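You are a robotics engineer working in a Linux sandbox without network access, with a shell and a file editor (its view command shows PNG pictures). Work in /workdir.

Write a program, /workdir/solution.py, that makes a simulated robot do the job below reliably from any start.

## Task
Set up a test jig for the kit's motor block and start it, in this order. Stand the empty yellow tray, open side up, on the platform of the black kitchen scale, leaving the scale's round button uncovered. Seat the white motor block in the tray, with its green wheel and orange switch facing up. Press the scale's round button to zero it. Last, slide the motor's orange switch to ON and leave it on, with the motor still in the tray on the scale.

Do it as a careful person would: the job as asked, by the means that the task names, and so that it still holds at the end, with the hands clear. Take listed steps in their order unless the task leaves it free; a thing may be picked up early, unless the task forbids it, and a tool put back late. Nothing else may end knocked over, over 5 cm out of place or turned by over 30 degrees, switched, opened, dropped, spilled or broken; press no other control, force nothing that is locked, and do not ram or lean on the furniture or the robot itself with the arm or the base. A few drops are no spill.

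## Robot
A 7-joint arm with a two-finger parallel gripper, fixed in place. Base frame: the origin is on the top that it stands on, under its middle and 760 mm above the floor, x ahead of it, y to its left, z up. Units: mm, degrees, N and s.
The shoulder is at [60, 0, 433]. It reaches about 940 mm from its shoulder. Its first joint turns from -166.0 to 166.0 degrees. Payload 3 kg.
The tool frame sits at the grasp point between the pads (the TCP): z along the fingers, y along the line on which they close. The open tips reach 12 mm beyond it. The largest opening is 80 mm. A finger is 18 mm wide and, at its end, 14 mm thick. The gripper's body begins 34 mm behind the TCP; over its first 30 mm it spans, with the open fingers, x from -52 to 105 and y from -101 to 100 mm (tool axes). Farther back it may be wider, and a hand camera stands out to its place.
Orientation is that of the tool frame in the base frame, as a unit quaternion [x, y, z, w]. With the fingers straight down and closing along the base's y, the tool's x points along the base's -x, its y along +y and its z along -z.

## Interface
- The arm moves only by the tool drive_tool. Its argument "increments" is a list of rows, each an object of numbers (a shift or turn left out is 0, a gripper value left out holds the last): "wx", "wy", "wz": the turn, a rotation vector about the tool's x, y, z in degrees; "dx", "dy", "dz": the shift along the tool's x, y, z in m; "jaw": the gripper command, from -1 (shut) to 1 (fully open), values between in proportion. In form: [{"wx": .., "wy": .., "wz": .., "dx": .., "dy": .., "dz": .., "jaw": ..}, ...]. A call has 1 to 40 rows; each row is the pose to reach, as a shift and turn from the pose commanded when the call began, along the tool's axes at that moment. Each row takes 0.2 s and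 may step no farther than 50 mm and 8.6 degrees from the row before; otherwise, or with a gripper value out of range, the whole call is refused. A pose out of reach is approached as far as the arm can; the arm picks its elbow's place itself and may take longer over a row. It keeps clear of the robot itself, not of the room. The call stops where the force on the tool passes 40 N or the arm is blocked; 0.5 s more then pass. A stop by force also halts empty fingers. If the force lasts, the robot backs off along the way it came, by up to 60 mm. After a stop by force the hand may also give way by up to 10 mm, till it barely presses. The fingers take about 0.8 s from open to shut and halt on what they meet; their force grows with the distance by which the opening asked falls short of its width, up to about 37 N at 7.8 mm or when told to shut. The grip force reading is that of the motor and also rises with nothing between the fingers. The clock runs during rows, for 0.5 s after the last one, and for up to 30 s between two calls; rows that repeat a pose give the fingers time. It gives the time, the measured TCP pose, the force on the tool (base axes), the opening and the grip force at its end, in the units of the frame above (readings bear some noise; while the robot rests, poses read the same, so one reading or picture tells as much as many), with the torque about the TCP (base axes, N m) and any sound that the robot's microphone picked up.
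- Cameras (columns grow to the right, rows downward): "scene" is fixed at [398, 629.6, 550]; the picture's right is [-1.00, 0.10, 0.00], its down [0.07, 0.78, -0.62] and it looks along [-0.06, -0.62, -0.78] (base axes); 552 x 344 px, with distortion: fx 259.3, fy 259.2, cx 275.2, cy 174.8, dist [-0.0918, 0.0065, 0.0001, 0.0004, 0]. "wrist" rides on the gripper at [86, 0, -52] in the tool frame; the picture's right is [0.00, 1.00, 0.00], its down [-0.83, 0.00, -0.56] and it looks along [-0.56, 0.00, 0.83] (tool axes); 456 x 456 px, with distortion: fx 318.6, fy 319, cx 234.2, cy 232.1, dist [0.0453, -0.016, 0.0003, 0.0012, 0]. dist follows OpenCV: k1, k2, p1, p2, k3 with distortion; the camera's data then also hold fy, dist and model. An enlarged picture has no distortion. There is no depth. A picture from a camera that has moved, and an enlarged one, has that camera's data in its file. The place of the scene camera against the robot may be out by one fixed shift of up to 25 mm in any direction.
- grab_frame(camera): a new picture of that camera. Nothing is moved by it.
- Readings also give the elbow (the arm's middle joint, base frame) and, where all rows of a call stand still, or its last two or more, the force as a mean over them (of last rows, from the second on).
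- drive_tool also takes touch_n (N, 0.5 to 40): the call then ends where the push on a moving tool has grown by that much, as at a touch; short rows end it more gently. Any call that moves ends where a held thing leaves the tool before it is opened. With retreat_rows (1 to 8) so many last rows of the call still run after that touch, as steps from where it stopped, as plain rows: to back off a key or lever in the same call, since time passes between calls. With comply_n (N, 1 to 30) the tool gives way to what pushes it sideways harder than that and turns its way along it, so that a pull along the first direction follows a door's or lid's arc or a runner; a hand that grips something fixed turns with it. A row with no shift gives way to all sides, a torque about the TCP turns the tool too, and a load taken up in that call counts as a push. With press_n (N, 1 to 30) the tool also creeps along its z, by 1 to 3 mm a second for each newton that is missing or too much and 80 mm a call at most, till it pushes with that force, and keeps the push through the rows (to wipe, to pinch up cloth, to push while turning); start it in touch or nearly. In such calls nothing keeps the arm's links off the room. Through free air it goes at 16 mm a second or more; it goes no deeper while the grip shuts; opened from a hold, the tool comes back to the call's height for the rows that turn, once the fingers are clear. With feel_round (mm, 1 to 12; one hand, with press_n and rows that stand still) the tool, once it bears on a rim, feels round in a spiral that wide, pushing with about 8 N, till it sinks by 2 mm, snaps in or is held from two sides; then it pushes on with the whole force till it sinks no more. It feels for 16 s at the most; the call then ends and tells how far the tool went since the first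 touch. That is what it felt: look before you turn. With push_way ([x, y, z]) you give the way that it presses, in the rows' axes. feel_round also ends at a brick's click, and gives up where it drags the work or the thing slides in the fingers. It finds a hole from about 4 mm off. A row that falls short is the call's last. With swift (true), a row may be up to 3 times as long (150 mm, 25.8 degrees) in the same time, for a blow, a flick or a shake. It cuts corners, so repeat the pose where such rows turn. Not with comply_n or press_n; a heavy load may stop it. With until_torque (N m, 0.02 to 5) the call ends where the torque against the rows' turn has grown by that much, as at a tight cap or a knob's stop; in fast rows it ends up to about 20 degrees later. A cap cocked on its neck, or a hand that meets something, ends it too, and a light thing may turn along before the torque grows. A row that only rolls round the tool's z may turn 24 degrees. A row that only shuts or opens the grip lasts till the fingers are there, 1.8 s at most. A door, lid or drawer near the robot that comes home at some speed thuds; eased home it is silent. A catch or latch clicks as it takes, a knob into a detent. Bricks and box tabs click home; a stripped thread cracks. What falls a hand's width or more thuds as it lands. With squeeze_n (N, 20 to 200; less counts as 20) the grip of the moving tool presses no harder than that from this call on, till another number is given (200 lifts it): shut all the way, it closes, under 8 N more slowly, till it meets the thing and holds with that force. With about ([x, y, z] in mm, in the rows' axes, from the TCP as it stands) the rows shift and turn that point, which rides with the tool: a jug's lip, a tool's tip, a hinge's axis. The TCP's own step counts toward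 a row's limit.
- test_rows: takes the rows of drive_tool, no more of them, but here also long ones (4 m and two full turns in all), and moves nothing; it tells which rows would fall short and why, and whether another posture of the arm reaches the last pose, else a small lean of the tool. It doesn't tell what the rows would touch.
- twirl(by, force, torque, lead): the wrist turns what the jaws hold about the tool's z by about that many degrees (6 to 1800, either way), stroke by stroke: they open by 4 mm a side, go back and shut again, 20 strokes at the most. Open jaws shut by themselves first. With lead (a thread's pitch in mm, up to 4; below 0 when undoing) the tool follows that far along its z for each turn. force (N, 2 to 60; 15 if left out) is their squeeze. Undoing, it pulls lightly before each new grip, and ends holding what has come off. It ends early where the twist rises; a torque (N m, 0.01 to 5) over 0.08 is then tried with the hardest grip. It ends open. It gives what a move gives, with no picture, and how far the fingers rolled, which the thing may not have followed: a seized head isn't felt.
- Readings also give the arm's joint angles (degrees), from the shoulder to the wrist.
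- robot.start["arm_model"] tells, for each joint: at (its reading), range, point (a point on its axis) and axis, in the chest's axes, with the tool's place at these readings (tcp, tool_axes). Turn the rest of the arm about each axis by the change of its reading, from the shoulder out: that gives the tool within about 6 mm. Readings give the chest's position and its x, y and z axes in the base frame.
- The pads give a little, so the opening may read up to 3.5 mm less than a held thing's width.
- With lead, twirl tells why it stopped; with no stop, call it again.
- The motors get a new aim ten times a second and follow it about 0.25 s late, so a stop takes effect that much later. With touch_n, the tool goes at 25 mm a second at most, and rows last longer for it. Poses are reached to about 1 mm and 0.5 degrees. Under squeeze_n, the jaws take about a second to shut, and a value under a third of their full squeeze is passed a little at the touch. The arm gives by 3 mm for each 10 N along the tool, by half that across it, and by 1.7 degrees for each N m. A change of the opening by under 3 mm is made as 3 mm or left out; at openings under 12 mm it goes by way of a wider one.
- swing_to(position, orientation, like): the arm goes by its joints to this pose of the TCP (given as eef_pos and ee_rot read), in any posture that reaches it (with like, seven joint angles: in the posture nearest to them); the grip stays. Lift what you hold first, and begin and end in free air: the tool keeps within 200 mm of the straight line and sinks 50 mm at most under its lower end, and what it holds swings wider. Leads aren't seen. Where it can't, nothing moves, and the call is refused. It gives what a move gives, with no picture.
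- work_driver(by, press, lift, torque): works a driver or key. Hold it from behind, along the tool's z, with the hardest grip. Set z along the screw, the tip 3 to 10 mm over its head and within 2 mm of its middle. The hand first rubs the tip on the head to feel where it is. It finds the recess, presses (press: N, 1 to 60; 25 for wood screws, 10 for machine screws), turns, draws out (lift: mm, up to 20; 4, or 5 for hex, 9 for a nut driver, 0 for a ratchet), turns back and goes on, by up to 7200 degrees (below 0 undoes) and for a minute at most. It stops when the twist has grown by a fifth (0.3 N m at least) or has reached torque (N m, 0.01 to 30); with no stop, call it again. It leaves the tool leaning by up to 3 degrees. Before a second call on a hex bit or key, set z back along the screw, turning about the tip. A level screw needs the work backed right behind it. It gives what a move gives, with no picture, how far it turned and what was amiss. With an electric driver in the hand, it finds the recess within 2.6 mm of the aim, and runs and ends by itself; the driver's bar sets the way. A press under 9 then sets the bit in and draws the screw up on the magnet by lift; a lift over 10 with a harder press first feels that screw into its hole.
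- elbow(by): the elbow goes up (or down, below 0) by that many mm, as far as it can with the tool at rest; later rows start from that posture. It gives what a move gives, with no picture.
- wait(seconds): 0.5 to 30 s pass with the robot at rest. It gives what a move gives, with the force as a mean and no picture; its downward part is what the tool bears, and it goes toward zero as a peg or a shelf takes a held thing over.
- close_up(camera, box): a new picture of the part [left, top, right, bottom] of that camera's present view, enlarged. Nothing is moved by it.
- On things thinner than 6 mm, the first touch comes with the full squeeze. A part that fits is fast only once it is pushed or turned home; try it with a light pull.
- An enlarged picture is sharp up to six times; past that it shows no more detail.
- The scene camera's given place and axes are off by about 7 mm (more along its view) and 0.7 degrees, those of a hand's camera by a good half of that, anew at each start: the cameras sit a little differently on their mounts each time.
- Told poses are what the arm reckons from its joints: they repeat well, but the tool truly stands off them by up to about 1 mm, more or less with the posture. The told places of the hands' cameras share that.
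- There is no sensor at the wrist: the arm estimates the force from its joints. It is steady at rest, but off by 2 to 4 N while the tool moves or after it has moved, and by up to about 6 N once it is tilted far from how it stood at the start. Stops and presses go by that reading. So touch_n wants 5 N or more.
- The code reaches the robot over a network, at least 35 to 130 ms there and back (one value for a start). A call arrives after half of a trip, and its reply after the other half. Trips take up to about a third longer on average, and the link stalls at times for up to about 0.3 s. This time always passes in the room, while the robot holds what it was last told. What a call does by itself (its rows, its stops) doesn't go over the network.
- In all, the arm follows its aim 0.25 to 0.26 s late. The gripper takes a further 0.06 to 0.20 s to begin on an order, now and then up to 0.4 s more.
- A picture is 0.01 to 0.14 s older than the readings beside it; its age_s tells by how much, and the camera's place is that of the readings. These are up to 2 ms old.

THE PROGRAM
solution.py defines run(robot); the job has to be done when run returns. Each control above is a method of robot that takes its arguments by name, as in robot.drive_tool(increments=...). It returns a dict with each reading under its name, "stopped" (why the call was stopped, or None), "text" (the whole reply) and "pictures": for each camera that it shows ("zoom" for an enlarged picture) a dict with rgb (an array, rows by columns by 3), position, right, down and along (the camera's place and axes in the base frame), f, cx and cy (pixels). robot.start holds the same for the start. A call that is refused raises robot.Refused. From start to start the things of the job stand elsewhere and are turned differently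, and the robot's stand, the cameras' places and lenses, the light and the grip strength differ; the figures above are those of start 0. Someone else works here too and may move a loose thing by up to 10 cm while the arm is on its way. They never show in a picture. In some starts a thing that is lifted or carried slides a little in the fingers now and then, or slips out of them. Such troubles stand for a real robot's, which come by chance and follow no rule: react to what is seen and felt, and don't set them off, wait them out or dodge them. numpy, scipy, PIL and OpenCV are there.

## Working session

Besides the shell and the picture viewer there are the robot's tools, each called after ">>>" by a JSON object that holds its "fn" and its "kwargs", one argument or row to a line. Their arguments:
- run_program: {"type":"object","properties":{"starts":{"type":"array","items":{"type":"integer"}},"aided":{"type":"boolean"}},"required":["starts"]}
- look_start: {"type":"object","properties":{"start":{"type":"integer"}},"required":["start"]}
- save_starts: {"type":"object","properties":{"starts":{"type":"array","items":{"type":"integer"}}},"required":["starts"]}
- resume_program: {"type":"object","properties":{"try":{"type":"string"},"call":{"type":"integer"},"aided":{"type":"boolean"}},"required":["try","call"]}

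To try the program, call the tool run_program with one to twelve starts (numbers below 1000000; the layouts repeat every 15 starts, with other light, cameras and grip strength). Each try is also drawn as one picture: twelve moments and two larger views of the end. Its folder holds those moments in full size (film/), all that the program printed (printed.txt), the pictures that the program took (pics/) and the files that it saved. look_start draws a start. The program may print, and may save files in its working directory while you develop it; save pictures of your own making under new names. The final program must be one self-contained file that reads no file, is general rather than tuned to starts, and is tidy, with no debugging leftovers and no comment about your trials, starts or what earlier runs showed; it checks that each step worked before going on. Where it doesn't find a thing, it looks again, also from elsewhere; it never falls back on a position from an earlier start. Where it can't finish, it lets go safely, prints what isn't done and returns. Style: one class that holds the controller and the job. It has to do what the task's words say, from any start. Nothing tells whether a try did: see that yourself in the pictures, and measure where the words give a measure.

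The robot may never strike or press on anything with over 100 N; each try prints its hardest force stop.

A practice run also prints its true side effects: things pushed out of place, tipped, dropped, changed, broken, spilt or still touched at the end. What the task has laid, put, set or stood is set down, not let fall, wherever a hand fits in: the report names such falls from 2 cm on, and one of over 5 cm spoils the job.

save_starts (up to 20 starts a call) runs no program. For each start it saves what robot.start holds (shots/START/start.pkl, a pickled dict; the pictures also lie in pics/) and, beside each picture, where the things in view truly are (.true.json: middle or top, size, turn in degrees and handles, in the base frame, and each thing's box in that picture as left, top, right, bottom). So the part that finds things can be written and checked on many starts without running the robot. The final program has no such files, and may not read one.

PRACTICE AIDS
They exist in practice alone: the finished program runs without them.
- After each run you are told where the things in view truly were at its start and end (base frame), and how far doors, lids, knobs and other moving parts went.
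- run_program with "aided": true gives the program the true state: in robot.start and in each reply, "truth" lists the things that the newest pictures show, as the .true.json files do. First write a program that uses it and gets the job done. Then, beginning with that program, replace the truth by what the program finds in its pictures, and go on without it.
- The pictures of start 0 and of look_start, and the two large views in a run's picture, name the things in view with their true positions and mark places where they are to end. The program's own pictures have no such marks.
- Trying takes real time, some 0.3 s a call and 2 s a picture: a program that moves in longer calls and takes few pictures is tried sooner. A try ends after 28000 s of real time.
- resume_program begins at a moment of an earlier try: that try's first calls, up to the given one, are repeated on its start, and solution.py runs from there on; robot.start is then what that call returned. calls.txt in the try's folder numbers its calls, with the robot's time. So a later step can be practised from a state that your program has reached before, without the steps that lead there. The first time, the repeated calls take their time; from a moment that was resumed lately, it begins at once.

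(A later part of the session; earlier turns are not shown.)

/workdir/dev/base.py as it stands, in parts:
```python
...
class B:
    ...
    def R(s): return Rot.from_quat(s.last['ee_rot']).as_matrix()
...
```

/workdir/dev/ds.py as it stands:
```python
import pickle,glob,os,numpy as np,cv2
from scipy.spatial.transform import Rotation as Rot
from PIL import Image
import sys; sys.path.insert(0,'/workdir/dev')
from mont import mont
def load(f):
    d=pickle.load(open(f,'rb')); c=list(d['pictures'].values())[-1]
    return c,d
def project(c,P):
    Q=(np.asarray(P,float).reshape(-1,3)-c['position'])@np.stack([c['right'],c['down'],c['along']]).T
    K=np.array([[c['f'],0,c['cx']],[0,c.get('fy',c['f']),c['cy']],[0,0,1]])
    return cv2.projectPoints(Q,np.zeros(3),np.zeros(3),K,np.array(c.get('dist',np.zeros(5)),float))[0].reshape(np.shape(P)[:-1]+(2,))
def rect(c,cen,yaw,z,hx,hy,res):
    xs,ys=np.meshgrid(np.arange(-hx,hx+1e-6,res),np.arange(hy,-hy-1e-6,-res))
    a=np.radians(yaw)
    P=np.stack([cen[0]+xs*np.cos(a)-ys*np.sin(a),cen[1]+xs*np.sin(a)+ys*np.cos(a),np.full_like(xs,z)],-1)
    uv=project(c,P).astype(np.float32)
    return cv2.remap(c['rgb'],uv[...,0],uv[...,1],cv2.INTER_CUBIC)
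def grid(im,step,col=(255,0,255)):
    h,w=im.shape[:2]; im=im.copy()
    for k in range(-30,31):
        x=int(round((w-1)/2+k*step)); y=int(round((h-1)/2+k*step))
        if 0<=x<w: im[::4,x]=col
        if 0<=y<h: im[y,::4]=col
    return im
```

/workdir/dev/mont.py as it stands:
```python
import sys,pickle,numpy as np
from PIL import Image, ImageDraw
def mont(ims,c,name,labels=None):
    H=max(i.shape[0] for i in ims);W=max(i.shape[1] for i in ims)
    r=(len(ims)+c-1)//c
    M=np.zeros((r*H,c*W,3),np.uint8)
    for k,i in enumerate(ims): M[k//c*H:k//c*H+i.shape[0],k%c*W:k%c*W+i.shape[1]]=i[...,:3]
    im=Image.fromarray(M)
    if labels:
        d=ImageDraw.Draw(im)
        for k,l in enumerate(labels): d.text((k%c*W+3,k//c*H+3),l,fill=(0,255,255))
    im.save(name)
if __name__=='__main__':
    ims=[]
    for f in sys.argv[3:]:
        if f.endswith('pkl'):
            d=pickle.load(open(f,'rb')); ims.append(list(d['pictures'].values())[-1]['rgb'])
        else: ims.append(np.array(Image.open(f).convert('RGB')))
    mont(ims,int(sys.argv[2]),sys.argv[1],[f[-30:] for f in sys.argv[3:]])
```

View /tmp/a.png

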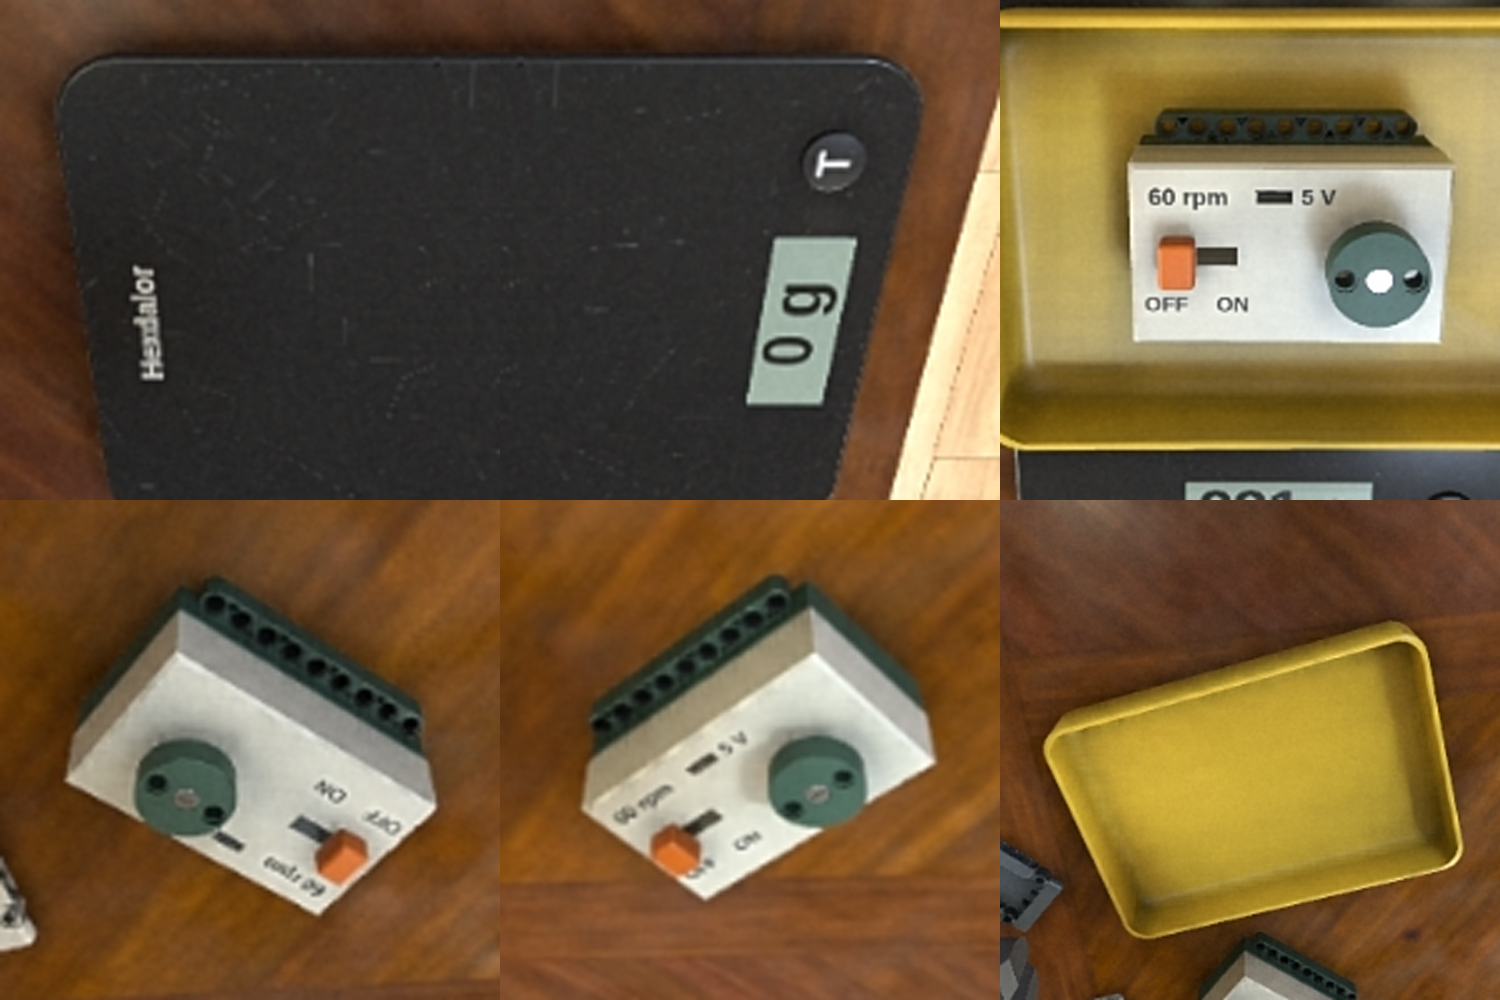

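```bash
cd /workdir; cat > dev/vis.py <<'E'
"""Sets up and starts the motor test jig: tray on the scale, motor in the tray, tare, switch on.

Lengths are in mm and angles in degrees. The pose of a thing is the array
[x, y, z, roll, pitch, yaw, slide]: the middle of its foot in the base frame, its turn,
and the travel of its sliding part. A view is a picture together with its camera's data.
"""
import itertools

import cv2
import numpy as np
from scipy.spatial.transform import Rotation

UP = np.array([0.0, 0.0, 1.0])


# ---------------------------------------------------------------- geometry

def level(angle):
    """The horizontal unit vector with this heading."""
    return np.array([np.cos(np.radians(angle)), np.sin(np.radians(angle)), 0.0])


def wrap(angle, low=-180.0):
    return (angle - low) % 360.0 + low


def turn(vector):
    return Rotation.from_rotvec(vector, degrees=True).as_matrix()


def axes_of(pose):
    return Rotation.from_euler("xyz", pose[3:6], degrees=True).as_matrix()


def upright(place, yaw):
    return np.array([place[0], place[1], place[2], 0.0, 0.0, yaw, 0.0])


def to_base(pose, points):
    return np.asarray(points, float) @ axes_of(pose).T + pose[:3]


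def to_local(pose, points):
    return (np.asarray(points, float) - pose[:3]) @ axes_of(pose)


def ring(length, width, z, radius=0.0, at=(0.0, 0.0)):
    """The corners of a level rounded rectangle."""
    points = []
    for quarter, (sx, sy) in enumerate(((1, 1), (-1, 1), (-1, -1), (1, -1))):
        corner = np.array([at[0] + sx * (length / 2 - radius), at[1] + sy * (width / 2 - radius), z])
        for angle in np.linspace(0, 90, 7 if radius else 1):
            points.append(corner + radius * level(90 * quarter + angle))
    return np.array(points)


def prism(length, width, bottom, top, radius=0.0, at=(0.0, 0.0)):
    return np.vstack([ring(length, width, z, radius, at) for z in (bottom, top)])


def ramp(value, low, high):
    return np.clip((value - low) / (high - low), 0.0, 1.0)


# ---------------------------------------------------------------- the things
# "parts" are convex solids, each hiding those before it, with the mix of red, green and
# blue that is higher inside its outline than outside, and whether the part slides.
# "patches" are level areas (colour, outline, hole, share of the area with that colour).

SCALE_TOP, PAN_MIDDLE = 18.0, (0.0, 18.0)
BUTTON, DISPLAY, DISPLAY_SIZE = (55.0, -86.0, 21.0), (0.0, -86.0), (61.0, 24.5)
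TRAY_FLOOR, TRAY_WALL = 4.0, 58.0
MOTOR_WIDTH, MOTOR_TOP = 48.0, 32.0
SWITCH_OFF, SWITCH_TRAVEL, SWITCH_LENGTH = -28.0, 12.0, 9.0

SCALE = {
    "name": "scale",
    "solid": prism(170, 220, 0, SCALE_TOP, 18),
    "parts": [(prism(170, 220, 14, SCALE_TOP, 18), (-1, 0, 1), False),
              (ring(*DISPLAY_SIZE, SCALE_TOP, at=DISPLAY), (0, 0.5, 0), False)],
    "patches": [("black", ring(160, 58, SCALE_TOP, 14, (0, -78)), ring(72, 34, SCALE_TOP, at=DISPLAY), 0.8),
                ("grey", ring(160, 210, SCALE_TOP, 14), ring(170, 128, SCALE_TOP, at=PAN_MIDDLE), 0.9),
                ("pale", ring(57, 21, SCALE_TOP, at=DISPLAY), None, 0.75)],
    "grid": 3.0, "period": 360,
}
TRAY = {
    "name": "tray",
    "solid": prism(170, 120, 0, 28, 12),
    "parts": [(np.vstack([ring(160, 110, 0, 10), prism(170, 120, 25, 27, 13)]), (-0.4, 1.0, -0.6), False)],
    "patches": [("yellow", ring(164, 114, 27, 12), ring(130, 80, 27), 1.0),
                ("other", ring(210, 160, 20, 25), ring(182, 132, 20, 15), 0.9)],
    "grid": 3.0, "period": 180,
}
MOTOR = {
    "name": "motor",
    "solid": np.vstack([prism(80, 63, 0, 8), prism(80, 48, 8, MOTOR_TOP), ring(24, 24, 46, 12, (20, 0))]),
    "parts": [(prism(80, MOTOR_WIDTH, 12, MOTOR_TOP), (0, 0, 0.8), False),
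              (prism(24, 24, 38, 46, 12, (20, 0)), (-0.6, 0, 0), False),
              (prism(SWITCH_LENGTH, 12, MOTOR_TOP, 40, 1, (SWITCH_OFF, 0)), (0.6, 0, -0.6), True)],
    "patches": [("pale", ring(76, 44, MOTOR_TOP), ring(64, 18, MOTOR_TOP), 0.75),
                ("green", ring(20, 20, 45, 10, (20, 0)), None, 0.75),
                ("orange", ring(22, 11, 38, at=(SWITCH_OFF + SWITCH_TRAVEL / 2, 0)), None, 0.45)],
    "grid": 2.0, "period": 360,
}

# How far each number of a pose is expected to lie from its first guess.
RESTING = np.array([30, 30, 0.3, 0.1, 0.1, 20, 0.1])
LOOSE = np.array([30, 30, 6, 6, 6, 20, 0.1])
MOUNT_SPREAD = np.array([4, 4, 4, 0.4, 0.4, 0.4])


# ---------------------------------------------------------------- vision

def make_view(picture, mount):
    """mount: the camera's shift and turn from its told place, in its own axes."""
    view = {"rgb": cv2.GaussianBlur(picture["rgb"].astype(np.float32), (0, 0), 0.6),
            "told": (np.array(picture["position"], float),
                     np.array([picture[k] for k in ("right", "down", "along")], float)),
            "focal": np.array([picture["f"], picture.get("fy", picture["f"])]),
            "centre": np.array([picture["cx"], picture["cy"]]),
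            "dist": picture.get("dist", np.zeros(5)),
            "free": np.ones(picture["rgb"].shape[:2], np.uint8)}
    return remount(view, mount)


def remount(view, mount):
    eye, axes = view["told"]
    return dict(view, eye=eye + mount[:3] @ axes, axes=turn(mount[3:]).T @ axes)


def project(view, points):
    """Pixels of base-frame points; what lies beside or behind the camera lands far outside."""
    q = (points - view["eye"]) @ view["axes"].T
    xy = q[..., :2] / np.maximum(q[..., 2:], 1e-3)
    x, y = xy[..., 0], xy[..., 1]
    k1, k2, p1, p2, k3 = view["dist"]
    r2 = np.minimum(x * x + y * y, 2.0)
    bend = np.stack([2 * p1 * x * y + p2 * (r2 + 2 * x * x), 2 * p2 * x * y + p1 * (r2 + 2 * y * y)], -1)
    xy = xy * (1 + r2 * (k1 + r2 * (k2 + r2 * k3)))[..., None] + bend * (r2 < 2.0)[..., None]
    return np.clip(xy * view["focal"] + view["centre"], -3000, 3000)


def sample(image, pixels, border=cv2.BORDER_CONSTANT):
    pixels = pixels.astype(np.float32)
    return cv2.remap(image, pixels[..., 0], pixels[..., 1], cv2.INTER_LINEAR, borderMode=border)


def mask_out(view, points, margin):
    """Marks the part of the picture that this convex solid covers as telling nothing."""
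    ahead = (points - view["eye"]) @ view["axes"][2] > 5
    if ahead.sum() >= 3:
        hull = cv2.convexHull(project(view, points[ahead]).astype(np.int32))
        view["free"] = view["free"].copy()
        cv2.fillConvexPoly(view["free"], hull, 0)
        cv2.polylines(view["free"], [hull], True, 0, 2 * margin)


def colours(rgb):
    """For each colour name, how well each pixel fits it, from 0 to 1."""
    r, g, b = np.moveaxis(rgb + 4.0, -1, 0)
    high, low = np.maximum(np.maximum(r, g), b), np.minimum(np.minimum(r, g), b)
    grey = 1 - ramp((high - low) / (high + 10), 0.25, 0.42)
    yellow = ramp(g / r, 0.66, 0.75) * ramp(r / g, 0.9, 1.0) * (1 - ramp(b / g, 0.55, 0.7))
    return {"grey": grey, "yellow": yellow, "other": 1 - yellow,
            "black": grey * (1 - ramp(g, 90, 140)),
            "pale": grey * ramp(g, 75, 110),
            "green": ramp(g / r, 1.03, 1.15) * ramp(g / b, 0.88, 0.98),
            "orange": ramp(r / g, 1.3, 1.6) * ramp(r / b, 1.6, 2.2) * ramp(r, 90, 130),
            "wood": ramp(r / g, 1.2, 1.35) * ramp(r / b, 1.35, 1.7)}


def spot(view, thing, z, middle, span, count=3):
    """Rough poses of a thing that stands at height z within span of middle, by its colours."""
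    step = thing["grid"]
    rim = int(np.abs(thing["solid"][:, :2]).max() * 1.6 / step)
    ticks = np.arange(-int(span / step) - rim, int(span / step) + rim + 1) * step
    xs, ys = np.meshgrid(middle[0] + ticks, middle[1] + ticks)
    layers = []
    for colour, outline, hole, share in thing["patches"]:
        pixels = project(view, np.stack([xs, ys, np.full_like(xs, z + outline[0, 2])], -1))
        seen = sample(view["free"], pixels).astype(np.float32)
        layers.append((colours(sample(view["rgb"], pixels))[colour].astype(np.float32) * seen, seen))
    best, best_yaw = np.zeros(xs.shape, np.float32), np.zeros(xs.shape)
    for yaw in range(0, thing["period"], 8):
        score = np.ones(xs.shape, np.float32)
        for (_, outline, hole, share), (fitting, seen) in zip(thing["patches"], layers):
            kernel = np.zeros((2 * rim + 1, 2 * rim + 1), np.float32)
            for shape, value in ((outline, 1), (hole, 0)):
                if shape is not None:
                    corners = (shape @ turn(yaw * UP).T)[:, :2] / step + rim
                    cv2.fillConvexPoly(kernel, np.round(corners * 16).astype(np.int32), value, shift=4)
            kernel /= kernel.sum()
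            got, of = (cv2.filter2D(a, -1, kernel, borderType=cv2.BORDER_CONSTANT) for a in (fitting, seen))
            score *= np.clip(got / (share * (0.75 * of + 0.25)), 0, 1.1)
        best_yaw[score > best] = yaw
        best = np.maximum(best, score)
    best[np.hypot(xs - middle[0], ys - middle[1]) > span] = 0
    found = []
    while len(found) < count and best.max() > 0.25:
        k = np.unravel_index(best.argmax(), best.shape)
        found.append(upright((xs[k], ys[k], z), best_yaw[k]))
        best[np.hypot(xs - xs[k], ys - ys[k]) < 30] = 0
    return found


def silhouette(view, points):
    """The outline of a convex solid as the camera sees it: indices, and a test for being inside it."""
    def flatten(p):
        return (p[:, :2] - view["eye"][:2]) / np.maximum(view["eye"][2] - p[:, 2:], 5.0)

    flat = flatten(points)
    order = cv2.convexHull(flat.astype(np.float32), returnPoints=False)[:, 0]
    sides = np.roll(flat[order], -1, 0) - flat[order]
    outward = np.column_stack([sides[:, 1], -sides[:, 0]]) / (np.linalg.norm(sides, axis=1)[:, None] + 1e-12)
    return order, lambda p: ((flatten(p)[:, None] - flat[order]) * outward).sum(-1).max(1) < 0.008


def trace(view, thing, pose, reach, hiding=()):
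    """Looks for a thing's edges within reach of where this pose puts them.

    Gives a row for each outline point in view: the point in the thing's axes (3), whether it
    slides, its part, its pixel (2), the outward normal (2), the edge's offset in pixels along
    that, the edge's strength from 0 to 1, and pixels per mm.
    """
    covers = [silhouette(view, solid)[1] for solid in hiding]
    rows = []
    for index, (shape, mix, slides) in reversed(list(enumerate(thing["parts"]))):
        shift = np.array([slides * pose[6], 0, 0])
        order, inside = silhouette(view, to_base(pose, shape + shift))
        loop = shape[np.append(order, order[0])]
        run = np.append(0, np.cumsum(np.linalg.norm(np.diff(loop, axis=0), axis=1)))
        marks = np.linspace(0, run[-1], int(np.clip(run[-1] / 2.5, 30, 160)), endpoint=False) + 0.3
        local, onward = (np.column_stack([np.interp(m, run, c) for c in loop.T]) for m in (marks, marks + 0.2))
        points = to_base(pose, local + shift)
        pixels = project(view, points)
        along = project(view, to_base(pose, onward + shift)) - pixels
        along /= np.linalg.norm(along, axis=1)[:, None] + 1e-9
        normals = np.column_stack([-along[:, 1], along[:, 0]])
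        zoom = view["focal"][0] / np.linalg.norm(points - view["eye"], axis=1)
        probe = pixels[:, None] + normals[:, None] * np.array([-4, 0, 4])[:, None]
        shown = sample(view["free"], probe).min(1) > 0
        for cover in covers:
            shown &= ~cover(points)
        covers.append(inside)
        if not shown.any():
            continue
        local, pixels, along, normals, zoom = (a[shown] for a in (local, pixels, along, normals, zoom))
        width = np.clip(reach * zoom, 2.5, 45)[:, None]
        offsets = np.arange(-np.ceil(width.max()) - 2, np.ceil(width.max()) + 2.1, 0.5)
        line = pixels[:, None] + normals[:, None] * offsets[:, None]
        shade = view["rgb"] @ np.array(mix, np.float32)
        profile = np.mean([sample(shade, line + k * along[:, None], cv2.BORDER_REPLICATE) for k in (-1.5, 0, 1.5)], 0)
        drop = (profile[:, :-4] - profile[:, 4:]) * sample(view["free"], line)[:, 2:-2]
        offsets = offsets[2:-2]
        peak = (drop[:, 1:-1] >= drop[:, :-2]) & (drop[:, 1:-1] > drop[:, 2:])
        merit = np.sqrt(np.maximum(drop[:, 1:-1], 0)) * peak * np.maximum(1 - (offsets[1:-1] / width / 1.2) ** 2, 0)
        k, n = merit.argmax(1) + 1, np.arange(len(pixels))
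        before, top, after = drop[n, k - 1], drop[n, k], drop[n, k + 1]
        offset = offsets[k] + 0.25 * np.clip((before - after) / np.minimum(before - 2 * top + after, -1e-6), -1, 1)
        strength = ramp(top, 3, 10) * (merit.max(1) > 0)
        rows.append(np.column_stack([local, np.full(len(n), slides), np.full(len(n), index),
                                     pixels, normals, offset, strength, zoom]))
    return np.vstack(rows) if rows else np.zeros((0, 12))


def misfit(view, pose, edges):
    """How far, in pixels, each traced edge lies outside the outline at this pose."""
    pixels = project(view, to_base(pose, edges[:, :3] + np.outer(edges[:, 3] * pose[6], [1, 0, 0])))
    return ((edges[:, 5:7] - pixels) * edges[:, 7:9]).sum(1) + edges[:, 9]


def settle(residuals, weights, tolerance, start, prior, spread):
    """Robust Gauss-Newton steps on the residuals, with a pull toward the prior values."""
    values = start.copy()
    slopes = np.column_stack([(residuals(values + 0.05 * e) - residuals(values - 0.05 * e)) / 0.1
                              for e in np.eye(len(values))])
    for _ in range(4):
        errors = residuals(values)
        w = 0.3 * weights / (1 + (errors / tolerance) ** 2) ** 2
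        values -= np.linalg.solve((slopes.T * w) @ slopes + np.diag(spread ** -2.0),
                                  (slopes.T * w) @ errors + (values - prior) / spread ** 2)
    return values


def fit(view, thing, guess, spread, reach=12.0, hiding=()):
    """Moves a guessed pose onto the picture's edges. Gives the pose and, per part, the share that fits."""
    pose = guess.copy()
    for now in np.append(np.geomspace(reach, 2.0, 6), 2.0):
        edges = trace(view, thing, pose, now, hiding)
        if len(edges) < 12:
            return guess.copy(), np.zeros(len(thing["parts"]))
        pose = settle(lambda p: misfit(view, p, edges), edges[:, 10],
                      np.maximum(0.6 * now * edges[:, 11], 1.2), pose, guess, spread)
    good = edges[:, 10] * (np.abs(misfit(view, pose, edges)) < np.maximum(1.3 * edges[:, 11], 1.3))
    shares = [good[edges[:, 4] == k] for k in range(len(thing["parts"]))]
    return pose, np.array([s.mean() if len(s) >= 8 else np.nan for s in shares])


def fit_mount(views, thing, poses, mount):
    """Finds how the camera sits on the hand, from views of one thing and its pose in each."""
    edges = [trace(view, thing, pose, 2.5) for view, pose in zip(views, poses)]
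    prior = np.append(poses[0], np.zeros(6))
    values = np.append(poses[0], mount)

    def residuals(v):
        return np.concatenate([misfit(remount(view, v[7:]), v[:7], e) for view, e in zip(views, edges)])

    for tolerance in (20, 8, 3, 1.2):
        values = settle(residuals, np.concatenate([e[:, 10] for e in edges]), tolerance,
                        values, prior, np.append(RESTING, MOUNT_SPREAD))
    return values[:7], values[7:], np.median(np.abs(residuals(values)))


def finger_solids(opening):
    """The two fingers, as convex solids in the tool's axes."""
    solids = []
    for side in (1, -1):
        middle = side * (opening / 2 + 7)
        solids.append(prism(20, 15, -10, 13, at=(0, middle)))
        solids.append(np.vstack([ring(20, 15, -6, at=(0, middle)), ring(24, 28, -38, at=(0, middle + 9 * side))]))
    return solids
E
cat > dev/vt.py <<'E'
import sys; sys.path.insert(0,'/workdir/dev')
from ds import load,mont,glob,pickle,os
from vis import *
np.set_printoptions(linewidth=220,suppress=True,precision=2)
STARTS=(15,17,18,20,21,22,23,24,25,26,27,28)
NAME={'scale':'kitchen scale','tray':'spares tray','motor':'kit motor'}
def tp(d,th):
    t=d['alltruth'][NAME[th['name']]]; z=t['centre'][2]-t['size'][2]/2
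    return upright((*t['centre'][:2],z),t['yaw'])
def getview(f,mount=np.zeros(6),w=80):
    c,d=load(f); v=make_view(c,mount); p,R=d['pose']
    for s in finger_solids(w): mask_out(v,s@R.T+p,6)
    v['raw']=c['rgb']
    return v,d
def overlay(v,items,k=1,box=None):
    im=v['raw'].copy(); im[v['free']==0]//=2
    im=cv2.resize(im,None,fx=k,fy=k,interpolation=cv2.INTER_CUBIC)
    for th,pose,hid in items:
        for e in trace(v,th,pose,2.0,hid):
            ok=e[10]>0.5 and abs(e[9])<max(1.3*e[11],1.3)
            cv2.circle(im,tuple(((e[5:7]+.5)*k-.5).round().astype(int).tolist()),1 if k>1 else 0,(0,255,0) if ok else (255,0,255),-1)
    if box is not None: im=im[box[1]*k:box[3]*k,box[0]*k:box[2]*k]
    return im
E
cat > /tmp/t1.py <<'E'
import sys; sys.path.insert(0,'/workdir/dev')
from vt import *
import time
M={}
ims=[]
for s in STARTS:
    vs=[];ps=[];o=[]
    for k in range(3):
        v,d=getview(f'runs/006_start{s}/sc{k}.pkl'); T=tp(d,SCALE)
        p,sh=fit(v,SCALE,T,LOOSE*[1,1,1,.15,.15,1,1]); vs.append(v); ps.append(p); o+=[(p-T)[:3],sh]
        if s in(15,28): ims.append(overlay(v,[(SCALE,p,())]))
    p,m,e=fit_mount(vs,SCALE,ps,np.zeros(6)); M[s]=m
    print(s,*o,'|',(p-T)[[0,1,5]],m,round(e,2))
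pickle.dump(M,open('dev/mounts.pkl','wb'))
mont(ims,3,'/tmp/a.png')
E
time python3 /tmp/t1.py
```

```text
15 [-1.06 -0.83 -1.84] [0.99 1.  ] [ 0.13  0.15 -2.2 ] [0.87 1.  ] [-1.61  0.6  -1.5 ] [0.71 0.64] | [-1.25 -0.01 -0.28] [ 0.7  -0.69  0.08 -0.17  0.03 -0.04] 0.44
17 [-5.66  3.42 -3.41] [0.98 1.  ] [-3.29 -4.48 -3.15] [0.91 1.  ] [ 3.17 -3.34 -3.71] [0.97 0.37] | [-0.69  0.43  0.1 ] [-3.65 -0.1   0.08 -0.22 -0.31 -0.04] 0.44
18 [ 3.44 -2.23 -1.47] [0.99 1.  ] [ 1.83  1.97 -2.12] [0.89 1.  ] [-2.65  0.78 -2.01] [0.85 0.61] | [ 0.22 -0.91  0.24] [ 1.88 -0.96 -0.91  0.04  0.22 -0.04] 0.4
20 [ 0.14  4.48 -3.68] [0.98 1.  ] [-5.58  0.19 -4.98] [0.87 1.  ] [-3.65 -4.93 -5.7 ] [0.85 0.5 ] | [-1.24 -0.47  0.44] [-1.87 -4.12 -2.94 -0.05 -0.1  -0.03] 0.41
21 [ 7.97  2.06 -7.84] [0.99 1.  ] [-0.01  5.91 -9.12] [0.88 1.  ] [-5.61  0.12 -9.1 ] [0.91 0.6 ] | [ 1.13  0.27 -0.25] [ 1.86 -4.39 -3.2   0.13  0.27 -0.05] 0.36
22 [ -2.33   3.31 -12.13] [1. 1.] [ -1.89  -4.06 -12.31] [0.87 1.  ] [  2.64  -2.12 -12.35] [0.7  0.59] | [ 0.57  0.4  -0.05] [-3.67 -1.31 -1.38 -0.28 -0.11  0.02] 0.54
23 [  4.79  -1.42 -10.2 ] [0.99 1.  ] [  3.34   4.12 -10.51] [0.89 1.  ] [ -3.03   4.36 -11.68] [0.9  0.37] | [0.64 1.04 0.07] [ 3.08 -1.23 -1.39 -0.08  0.22 -0.11] 0.45
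24 [-1.45  5.25 -7.3 ] [0.97 1.  ] [-2.94 -1.84 -7.96] [0.81 1.  ] [ 1.79 -2.57 -7.75] [0.83 0.62] | [0.53 1.23 0.35] [-4.07 -2.03 -1.54 -0.16 -0.05 -0.03] 0.42
25 [ 4.08 -2.54 -5.18] [1. 1.] [ 2.3   3.42 -6.04] [0.79 1.  ] [-3.73  2.76 -6.81] [0.86 0.36] | [-0.03 -0.25 -0.55] [ 1.84 -3.52 -2.29  0.05  0.   -0.04] 0.37
26 [ 0.84  0.05 -0.71] [0.99 1.  ] [ 0.28  1.63 -1.43] [0.9 1. ] [-1.58  0.77 -2.  ] [0.93 0.42] | [-0.31  0.44  0.09] [ 1.25 -0.54 -0.88 -0.   -0.02 -0.09] 0.42
27 [ 0.26  0.68 -5.37] [0.98 1.  ] [-0.41 -0.28 -5.53] [0.88 1.  ] [-1.08 -1.03 -6.26] [0.85 0.43] | [-0.29 -0.13  0.81] [-0.58 -1.77 -0.8  -0.16  0.07 -0.04] 0.47
28 [-0.92  7.32 -8.11] [1. 1.] [-5.22 -0.8  -8.77] [0.81 1.  ] [ 0.29 -4.35 -8.91] [0.73 0.62] | [ 0.2   1.28 -0.02] [-4.43 -3.73 -2.28 -0.13 -0.11  0.01] 0.46
real	0m2.651s
user	0m2.624s
sys	0m0.117s
```

View /tmp/a.png

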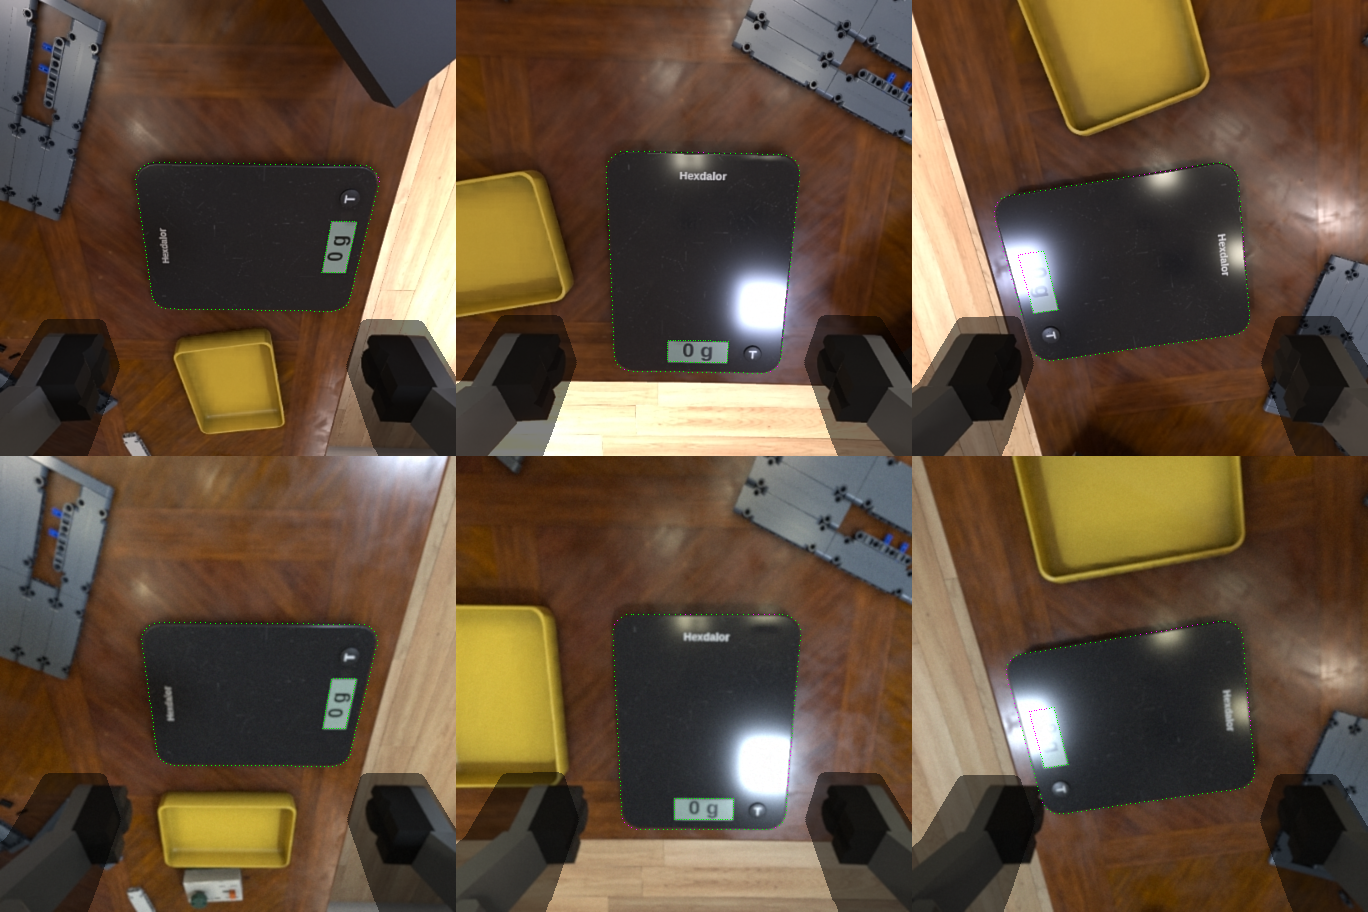

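```bash
cd /workdir; python3 - <<'E'
import re
s=open('dev/vis.py').read()
s=s.replace("""    prior = np.append(poses[0], np.zeros(6))
    values = np.append(poses[0], mount)
""","""    prior = np.append(upright((*poses[0][:2], 0.0), poses[0][5]), np.zeros(6))
    values = np.append(prior[:7], mount)
""")
open('dev/vis.py','w').write(s)
E
cat > /tmp/t2.py <<'E'
import sys; sys.path.insert(0,'/workdir/dev')
from vt import *
from scipy.optimize import least_squares
for s in STARTS:
    vs=[];ps=[];es=[]
    for n in ('sc0','sc1','sc2','tr0','t5','m5','m6','t3'):
        try: v,d=getview(f'runs/006_start{s}/{n}.pkl')
        except: continue
        T=tp(d,SCALE); hid=[to_base(tp(d,TRAY),TRAY['solid']*[1.1,1.15,1])]
        if n=='t3': continue
        p,sh=fit(v,SCALE,T,LOOSE*[1,1,1,.15,.15,1,1],hiding=hid); e=trace(v,SCALE,p,2.0,hid)
        if len(e)>20 and np.nanmax(sh)>.7: vs.append(v); es.append(e)
    def res(x):
        out=[]
        for v,e in zip(vs,es):
            v2=remount(v,x[3:9]); v2['focal']=v['focal']*(1+x[9]/100)
            e=e.copy(); o=e[:,4]==0
            e[o,0]*=1+x[10]/170; e[o,1]*=1+x[11]/220
            e[~o,0]*=1+x[12]/61; e[~o,1]=-86+(e[~o,1]+86)*(1+x[13]/24.5)+x[14]
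            e[o&(e[:,2]<16),2]+=x[15]
            out.append(misfit(v2,upright((x[0],x[1],0),x[2]),e)*e[:,10])
        return np.concatenate(out+[x[3:9]/MOUNT_SPREAD,x[9:10]/FS])
    for FS in (0.01,5):
        r=least_squares(res,np.r_[T[0],T[1],T[5],np.zeros(13)],loss='cauchy',f_scale=.5)
        print(s,len(vs),r.x[:3]-T[[0,1,5]],r.x[3:9],r.x[9:10],r.x[10:],round(np.median(abs(r.fun)),2))
E
time python3 /tmp/t2.py
```

```text
15 6 [-0.94 -0.72  0.24] [-0.57  1.02  1.66 -0.    0.2  -0.58] [-0.83] [-1.99 -1.12 -0.28 -0.04 -0.74 -2.06] 0.16
15 6 [-0.98 -0.69  0.22] [-0.56  1.05  1.69  0.02  0.2  -0.56] [-1.08] [-1.61 -0.62 -0.14  0.02 -0.94 -2.06] 0.16
17 7 [-0.75  0.02 -0.  ] [-2.97  1.75 -0.39 -0.1  -0.39 -0.02] [-0.58] [-1.31 -1.06 -0.39  0.09 -0.68 -0.8 ] 0.23
17 7 [-0.76  0.02 -0.  ] [-2.95  1.77 -0.24 -0.1  -0.39 -0.02] [-0.64] [-1.29 -1.05 -0.39  0.08 -0.69 -0.8 ] 0.23
18 7 [ 0.57 -1.22 -0.02] [ 1.95  0.51 -0.89  0.17  0.21  0.26] [-0.] [-1.45 -1.41 -0.61 -0.13 -0.51 -1.26] 0.18
18 7 [ 0.56 -1.22 -0.02] [ 2.01  0.58 -0.39  0.19  0.2   0.26] [-0.21] [-1.42 -1.38 -0.59 -0.13 -0.53 -1.27] 0.18
20 7 [-1.25 -0.61  0.03] [ 0.95 -1.44 -1.96  0.14 -0.53  0.31] [-0.91] [-1.62 -1.44  0.1   0.18 -0.71 -0.16] 0.29
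20 7 [-1.25 -0.61  0.03] [ 0.96 -1.42 -1.85  0.14 -0.54  0.31] [-0.96] [-1.61 -1.43  0.1   0.18 -0.71 -0.16] 0.29
21 7 [ 0.76 -0.48 -0.09] [ 1.48 -0.56 -9.29  0.31  0.38 -0.17] [-0.31] [-0.94 -0.56  0.12  0.34 -0.89 -1.55] 0.18
21 7 [ 0.75 -0.48 -0.09] [ 1.51 -0.53 -8.95  0.32  0.38 -0.17] [-0.44] [-0.92 -0.53  0.13  0.34 -0.91 -1.56] 0.18
22 6 [ 0.   -0.24  0.  ] [-3.31  3.38 -9.44 -0.25 -0.11 -0.  ] [0.] [-1.9  -1.84 -0.38  0.05 -0.28 -1.59] 0.24
22 6 [ 0.01 -0.24  0.  ] [-3.37  3.34 -9.68 -0.26 -0.1  -0.  ] [0.1] [-1.91 -1.87 -0.39  0.05 -0.27 -1.58] 0.24
23 7 [-0.05  0.21  0.1 ] [ 5.94  2.12 -9.67 -0.11 -0.12 -0.16] [-0.] [-1.35 -0.82 -0.14  0.13 -0.75 -1.94] 0.22
23 7 [-0.05  0.21  0.1 ] [ 5.97  2.16 -9.39 -0.11 -0.12 -0.16] [-0.11] [-1.34 -0.82 -0.14  0.13 -0.75 -1.95] 0.21
24 7 [0.39 0.62 0.09] [-3.55  0.76 -6.73 -0.12 -0.06  0.2 ] [-0.] [-1.56 -1.13 -0.47 -0.09 -0.6  -1.69] 0.18
24 7 [0.38 0.62 0.09] [-3.47  0.89 -5.77 -0.09 -0.07  0.19] [-0.39] [-1.49 -1.06 -0.45 -0.09 -0.64 -1.71] 0.17
25 7 [-0.61 -0.34 -0.14] [ 1.73 -1.28 -5.64  0.12  0.05 -0.45] [-0.] [-1.31 -1.43 -0.13  0.21 -0.41 -1.42] 0.2
25 7 [-0.63 -0.34 -0.13] [ 1.83 -1.16 -4.78  0.15  0.03 -0.45] [-0.36] [-1.26 -1.35 -0.12  0.22 -0.47 -1.47] 0.2
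26 7 [-0.21  0.21  0.04] [-0.2   0.22  2.23  0.06  0.23  0.02] [-0.86] [-1.57 -1.16 -0.46 -0.11 -0.67 -2.41] 0.24
26 7 [-0.21  0.21  0.04] [-0.2   0.23  2.31  0.06  0.23  0.02] [-0.9] [-1.57 -1.15 -0.46 -0.11 -0.67 -2.41] 0.24
27 7 [-0.27  0.06 -0.2 ] [ 0.14 -1.34  0.83 -0.4  -0.02  0.99] [-1.7] [-1.4  -1.47 -0.41  0.01 -0.57 -2.87] 0.24
27 7 [-0.27  0.06 -0.2 ] [ 0.15 -1.33  0.87 -0.4  -0.02  0.99] [-1.72] [-1.4  -1.46 -0.41  0.01 -0.57 -2.87] 0.24
28 7 [-0.07  0.54  0.01] [-4.4  -0.15 -6.25  0.01 -0.05  0.  ] [-0.73] [-1.69 -1.19  0.21  0.52 -0.77 -2.5 ] 0.2
28 7 [-0.07  0.54  0.01] [-4.38 -0.13 -6.09  0.02 -0.05  0.  ] [-0.79] [-1.68 -1.18  0.21  0.52 -0.77 -2.5 ] 0.2
real	0m8.402s
user	0m14.188s
sys	0m0.162s
```

```bash
cd /workdir; python3 - <<'E'
s=open('dev/vis.py').read()
s=s.replace("prism(170, 220, 14, SCALE_TOP, 18), (-1","prism(168.5, 218.8, 12.4, SCALE_TOP, 18), (-1")
s=s.replace("(0.0, -86.0), (61.0, 24.5)","(0.0, -86.6), (60.7, 24.6)")
s=s.replace("MOUNT_SPREAD = np.array([4, 4, 4, 0.4, 0.4, 0.4])","MOUNT_SPREAD = np.array([4, 4, 6, 0.4, 0.4, 0.4, 0.7])")
s=s.replace('''    """mount: the camera's shift and turn from its told place, in its own axes."""''','''    """mount: the camera's shift and turn from its told place, and its focal length's error in per cent."""''')
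s=s.replace('''float)),
            "focal": np.array([picture["f"], picture.get("fy", picture["f"])]),''','''float),
                     np.array([picture["f"], picture.get("fy", picture["f"])])),''')
s=s.replace('''    eye, axes = view["told"]
    return dict(view, eye=eye + mount[:3] @ axes, axes=turn(mount[3:]).T @ axes)''','''    eye, axes, focal = view["told"]
    return dict(view, eye=eye + mount[:3] @ axes, axes=turn(mount[3:6]).T @ axes, focal=focal * (1 + mount[6] / 100))''')
s=s.replace("poses[0][5]), np.zeros(6))","poses[0][5]), np.zeros(7))")
open('dev/vis.py','w').write(s)
E
sed -i 's/np.zeros(6)/np.zeros(7)/' dev/vt.py /tmp/t1.py
cat > /tmp/t1.py <<'E'
import sys; sys.path.insert(0,'/workdir/dev')
from vt import *
M={}
for s in STARTS:
  for names in (('sc0','sc1','sc2'),('sc0','sc1','sc2','t5','m5','m6')):
    vs=[];ps=[];o=[]
    for n in names:
        try: v,d=getview(f'runs/006_start{s}/{n}.pkl')
        except: continue
        T=tp(d,SCALE); mask_out(v,to_base(tp(d,TRAY),TRAY['solid']),8)
        p,sh=fit(v,SCALE,T,LOOSE*[1,1,1,.15,.15,1,1]); vs.append(v); ps.append(p)
    p,m,e=fit_mount(vs,SCALE,ps,np.zeros(7)); M[s]=m
    print(s,(p-T)[[0,1,5]],m,round(e,2))
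pickle.dump(M,open('dev/mounts.pkl','wb'))
E
python3 /tmp/t1.py
cat > /tmp/t3.py <<'E'
import sys; sys.path.insert(0,'/workdir/dev')
from vt import *
M=pickle.load(open('dev/mounts.pkl','rb'))
ims=[]
for s in (24,17):
    for n,th,w in (('tr0',TRAY,80),('t0_130',TRAY,40),('t0_55',TRAY,40),('t3',TRAY,3),('m0_0',MOTOR,80),('m0_110h',MOTOR,80),('m3',MOTOR,48),('m6',MOTOR,80)):
        v,d=getview(f'runs/006_start{s}/{n}.pkl',M[s],w); T=tp(d,th)
        p,sh=fit(v,th,T,RESTING,6); print(s,n,(p-T)[[0,1,5]],sh)
        ims.append(overlay(v,[(th,p,())]))
mont(ims,4,'/tmp/a.png')
E
python3 /tmp/t3.py
```

```text
15 [-0.82 -0.55 -0.34] [ 1.7  -0.41  0.15 -0.23 -0.14  0.01 -0.14] 0.26
15 [-0.88 -0.49 -0.12] [-0.3   0.64  0.75 -0.07  0.17 -0.19 -0.42] 0.22
17 [-0.63  0.03  0.04] [-3.04  0.42 -0.59 -0.33 -0.38 -0.04 -0.25] 0.24
17 [-0.68  0.07 -0.07] [-3.38  1.17 -0.46 -0.2  -0.31  0.07 -0.4 ] 0.27
18 [ 0.65 -1.36  0.18] [ 2.39  0.05 -0.6   0.11  0.14  0.03 -0.09] 0.22
18 [ 0.52 -1.28  0.15] [ 1.49  0.37 -0.6   0.15  0.29  0.08 -0.15] 0.23
20 [-1.19 -0.96  0.43] [-1.   -2.92 -3.7  -0.07 -0.21 -0.06 -0.29] 0.22
20 [-1.22 -0.66  0.32] [ 0.18 -1.95 -2.88  0.06 -0.41  0.06 -0.63] 0.32
21 [ 0.88 -0.48 -0.28] [ 3.   -1.11 -7.61  0.21  0.15 -0.01 -0.42] 0.23
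21 [ 0.8  -0.51 -0.06] [ 1.81 -0.68 -8.82  0.28  0.33 -0.19 -0.13] 0.19
22 [-0.17 -0.56  0.03] [-2.08  2.75 -8.96 -0.32 -0.27 -0.07 -0.46] 0.18
22 [-0.22 -0.48  0.31] [-3.5   3.07 -9.17 -0.28 -0.07 -0.31 -0.42] 0.24
23 [0.02 0.33 0.03] [ 4.79  1.95 -7.49 -0.15  0.05 -0.07 -0.43] 0.24
23 [ 0.01  0.3  -0.17] [ 5.89  2.1  -8.94 -0.13 -0.11  0.1  -0.04] 0.22
24 [0.38 0.54 0.29] [-3.07  0.29 -5.25 -0.21 -0.14  0.02 -0.4 ] 0.22
24 [0.37 0.6  0.13] [-3.49  0.78 -5.91 -0.12 -0.07  0.17 -0.28] 0.2
25 [-0.51 -0.41 -0.49] [ 2.87 -1.58 -4.4   0.07 -0.12 -0.11 -0.35] 0.28
25 [-0.56 -0.34 -0.36] [ 1.88 -1.36 -4.94  0.11  0.03 -0.23 -0.29] 0.25
26 [0.08 0.13 0.05] [ 1.56 -0.39  0.13 -0.03 -0.06 -0.05 -0.06] 0.19
26 [-0.3   0.07  0.42] [-0.43  0.14  1.33  0.02  0.27 -0.37 -0.47] 0.26
27 [-0.25 -0.77  0.77] [ 0.13 -0.55 -3.09 -0.28 -0.    0.02 -0.36] 0.23
27 [-0.46 -0.42  0.81] [-0.97 -1.57 -1.27 -0.46  0.16  0.   -0.9 ] 0.28
28 [-0.05  0.58 -0.01] [-3.27 -0.51 -6.71 -0.07 -0.24  0.01 -0.42] 0.27
28 [-0.1   0.6  -0.12] [-4.01 -0.56 -6.33 -0.07 -0.11  0.13 -0.58] 0.25
24 tr0 [-1.76 -1.19 -0.27] [0.67]
24 t0_130 [ 0.84  0.55 -0.28] [1.]
24 t0_55 [ 0.88  0.41 -0.26] [0.95]
24 t3 [-0.34 -0.43  0.45] [0.87]
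24 m0_0 [0.19 0.51 0.31] [1.   0.99 0.8 ]
24 m0_110h [0.76 0.6  0.39] [1. 1. 1.]
24 m3 [-0.02  1.6   0.28] [0.91 0.88 0.41]
24 m6 [ 0.33  0.66 -0.38] [0.92 1.   0.87]
17 tr0 [-2.98 -1.87  0.34] [0.68]
17 t0_130 [-0.65 -0.16  0.26] [1.]
17 t0_55 [-0.56  0.26  0.23] [1.]
17 t3 [-1.23  0.08  0.12] [1.]
17 m0_0 [-1.24 -0.08 -0.46] [1.   1.   0.73]
17 m0_110h [-1.07 -0.06 -0.31] [1. 1. 1.]
17 m3 [-0.5   0.86 -0.11] [0.95 0.87 0.  ]
17 m6 [-0.99 -0.16 -0.74] [0.92 1.   0.83]
```

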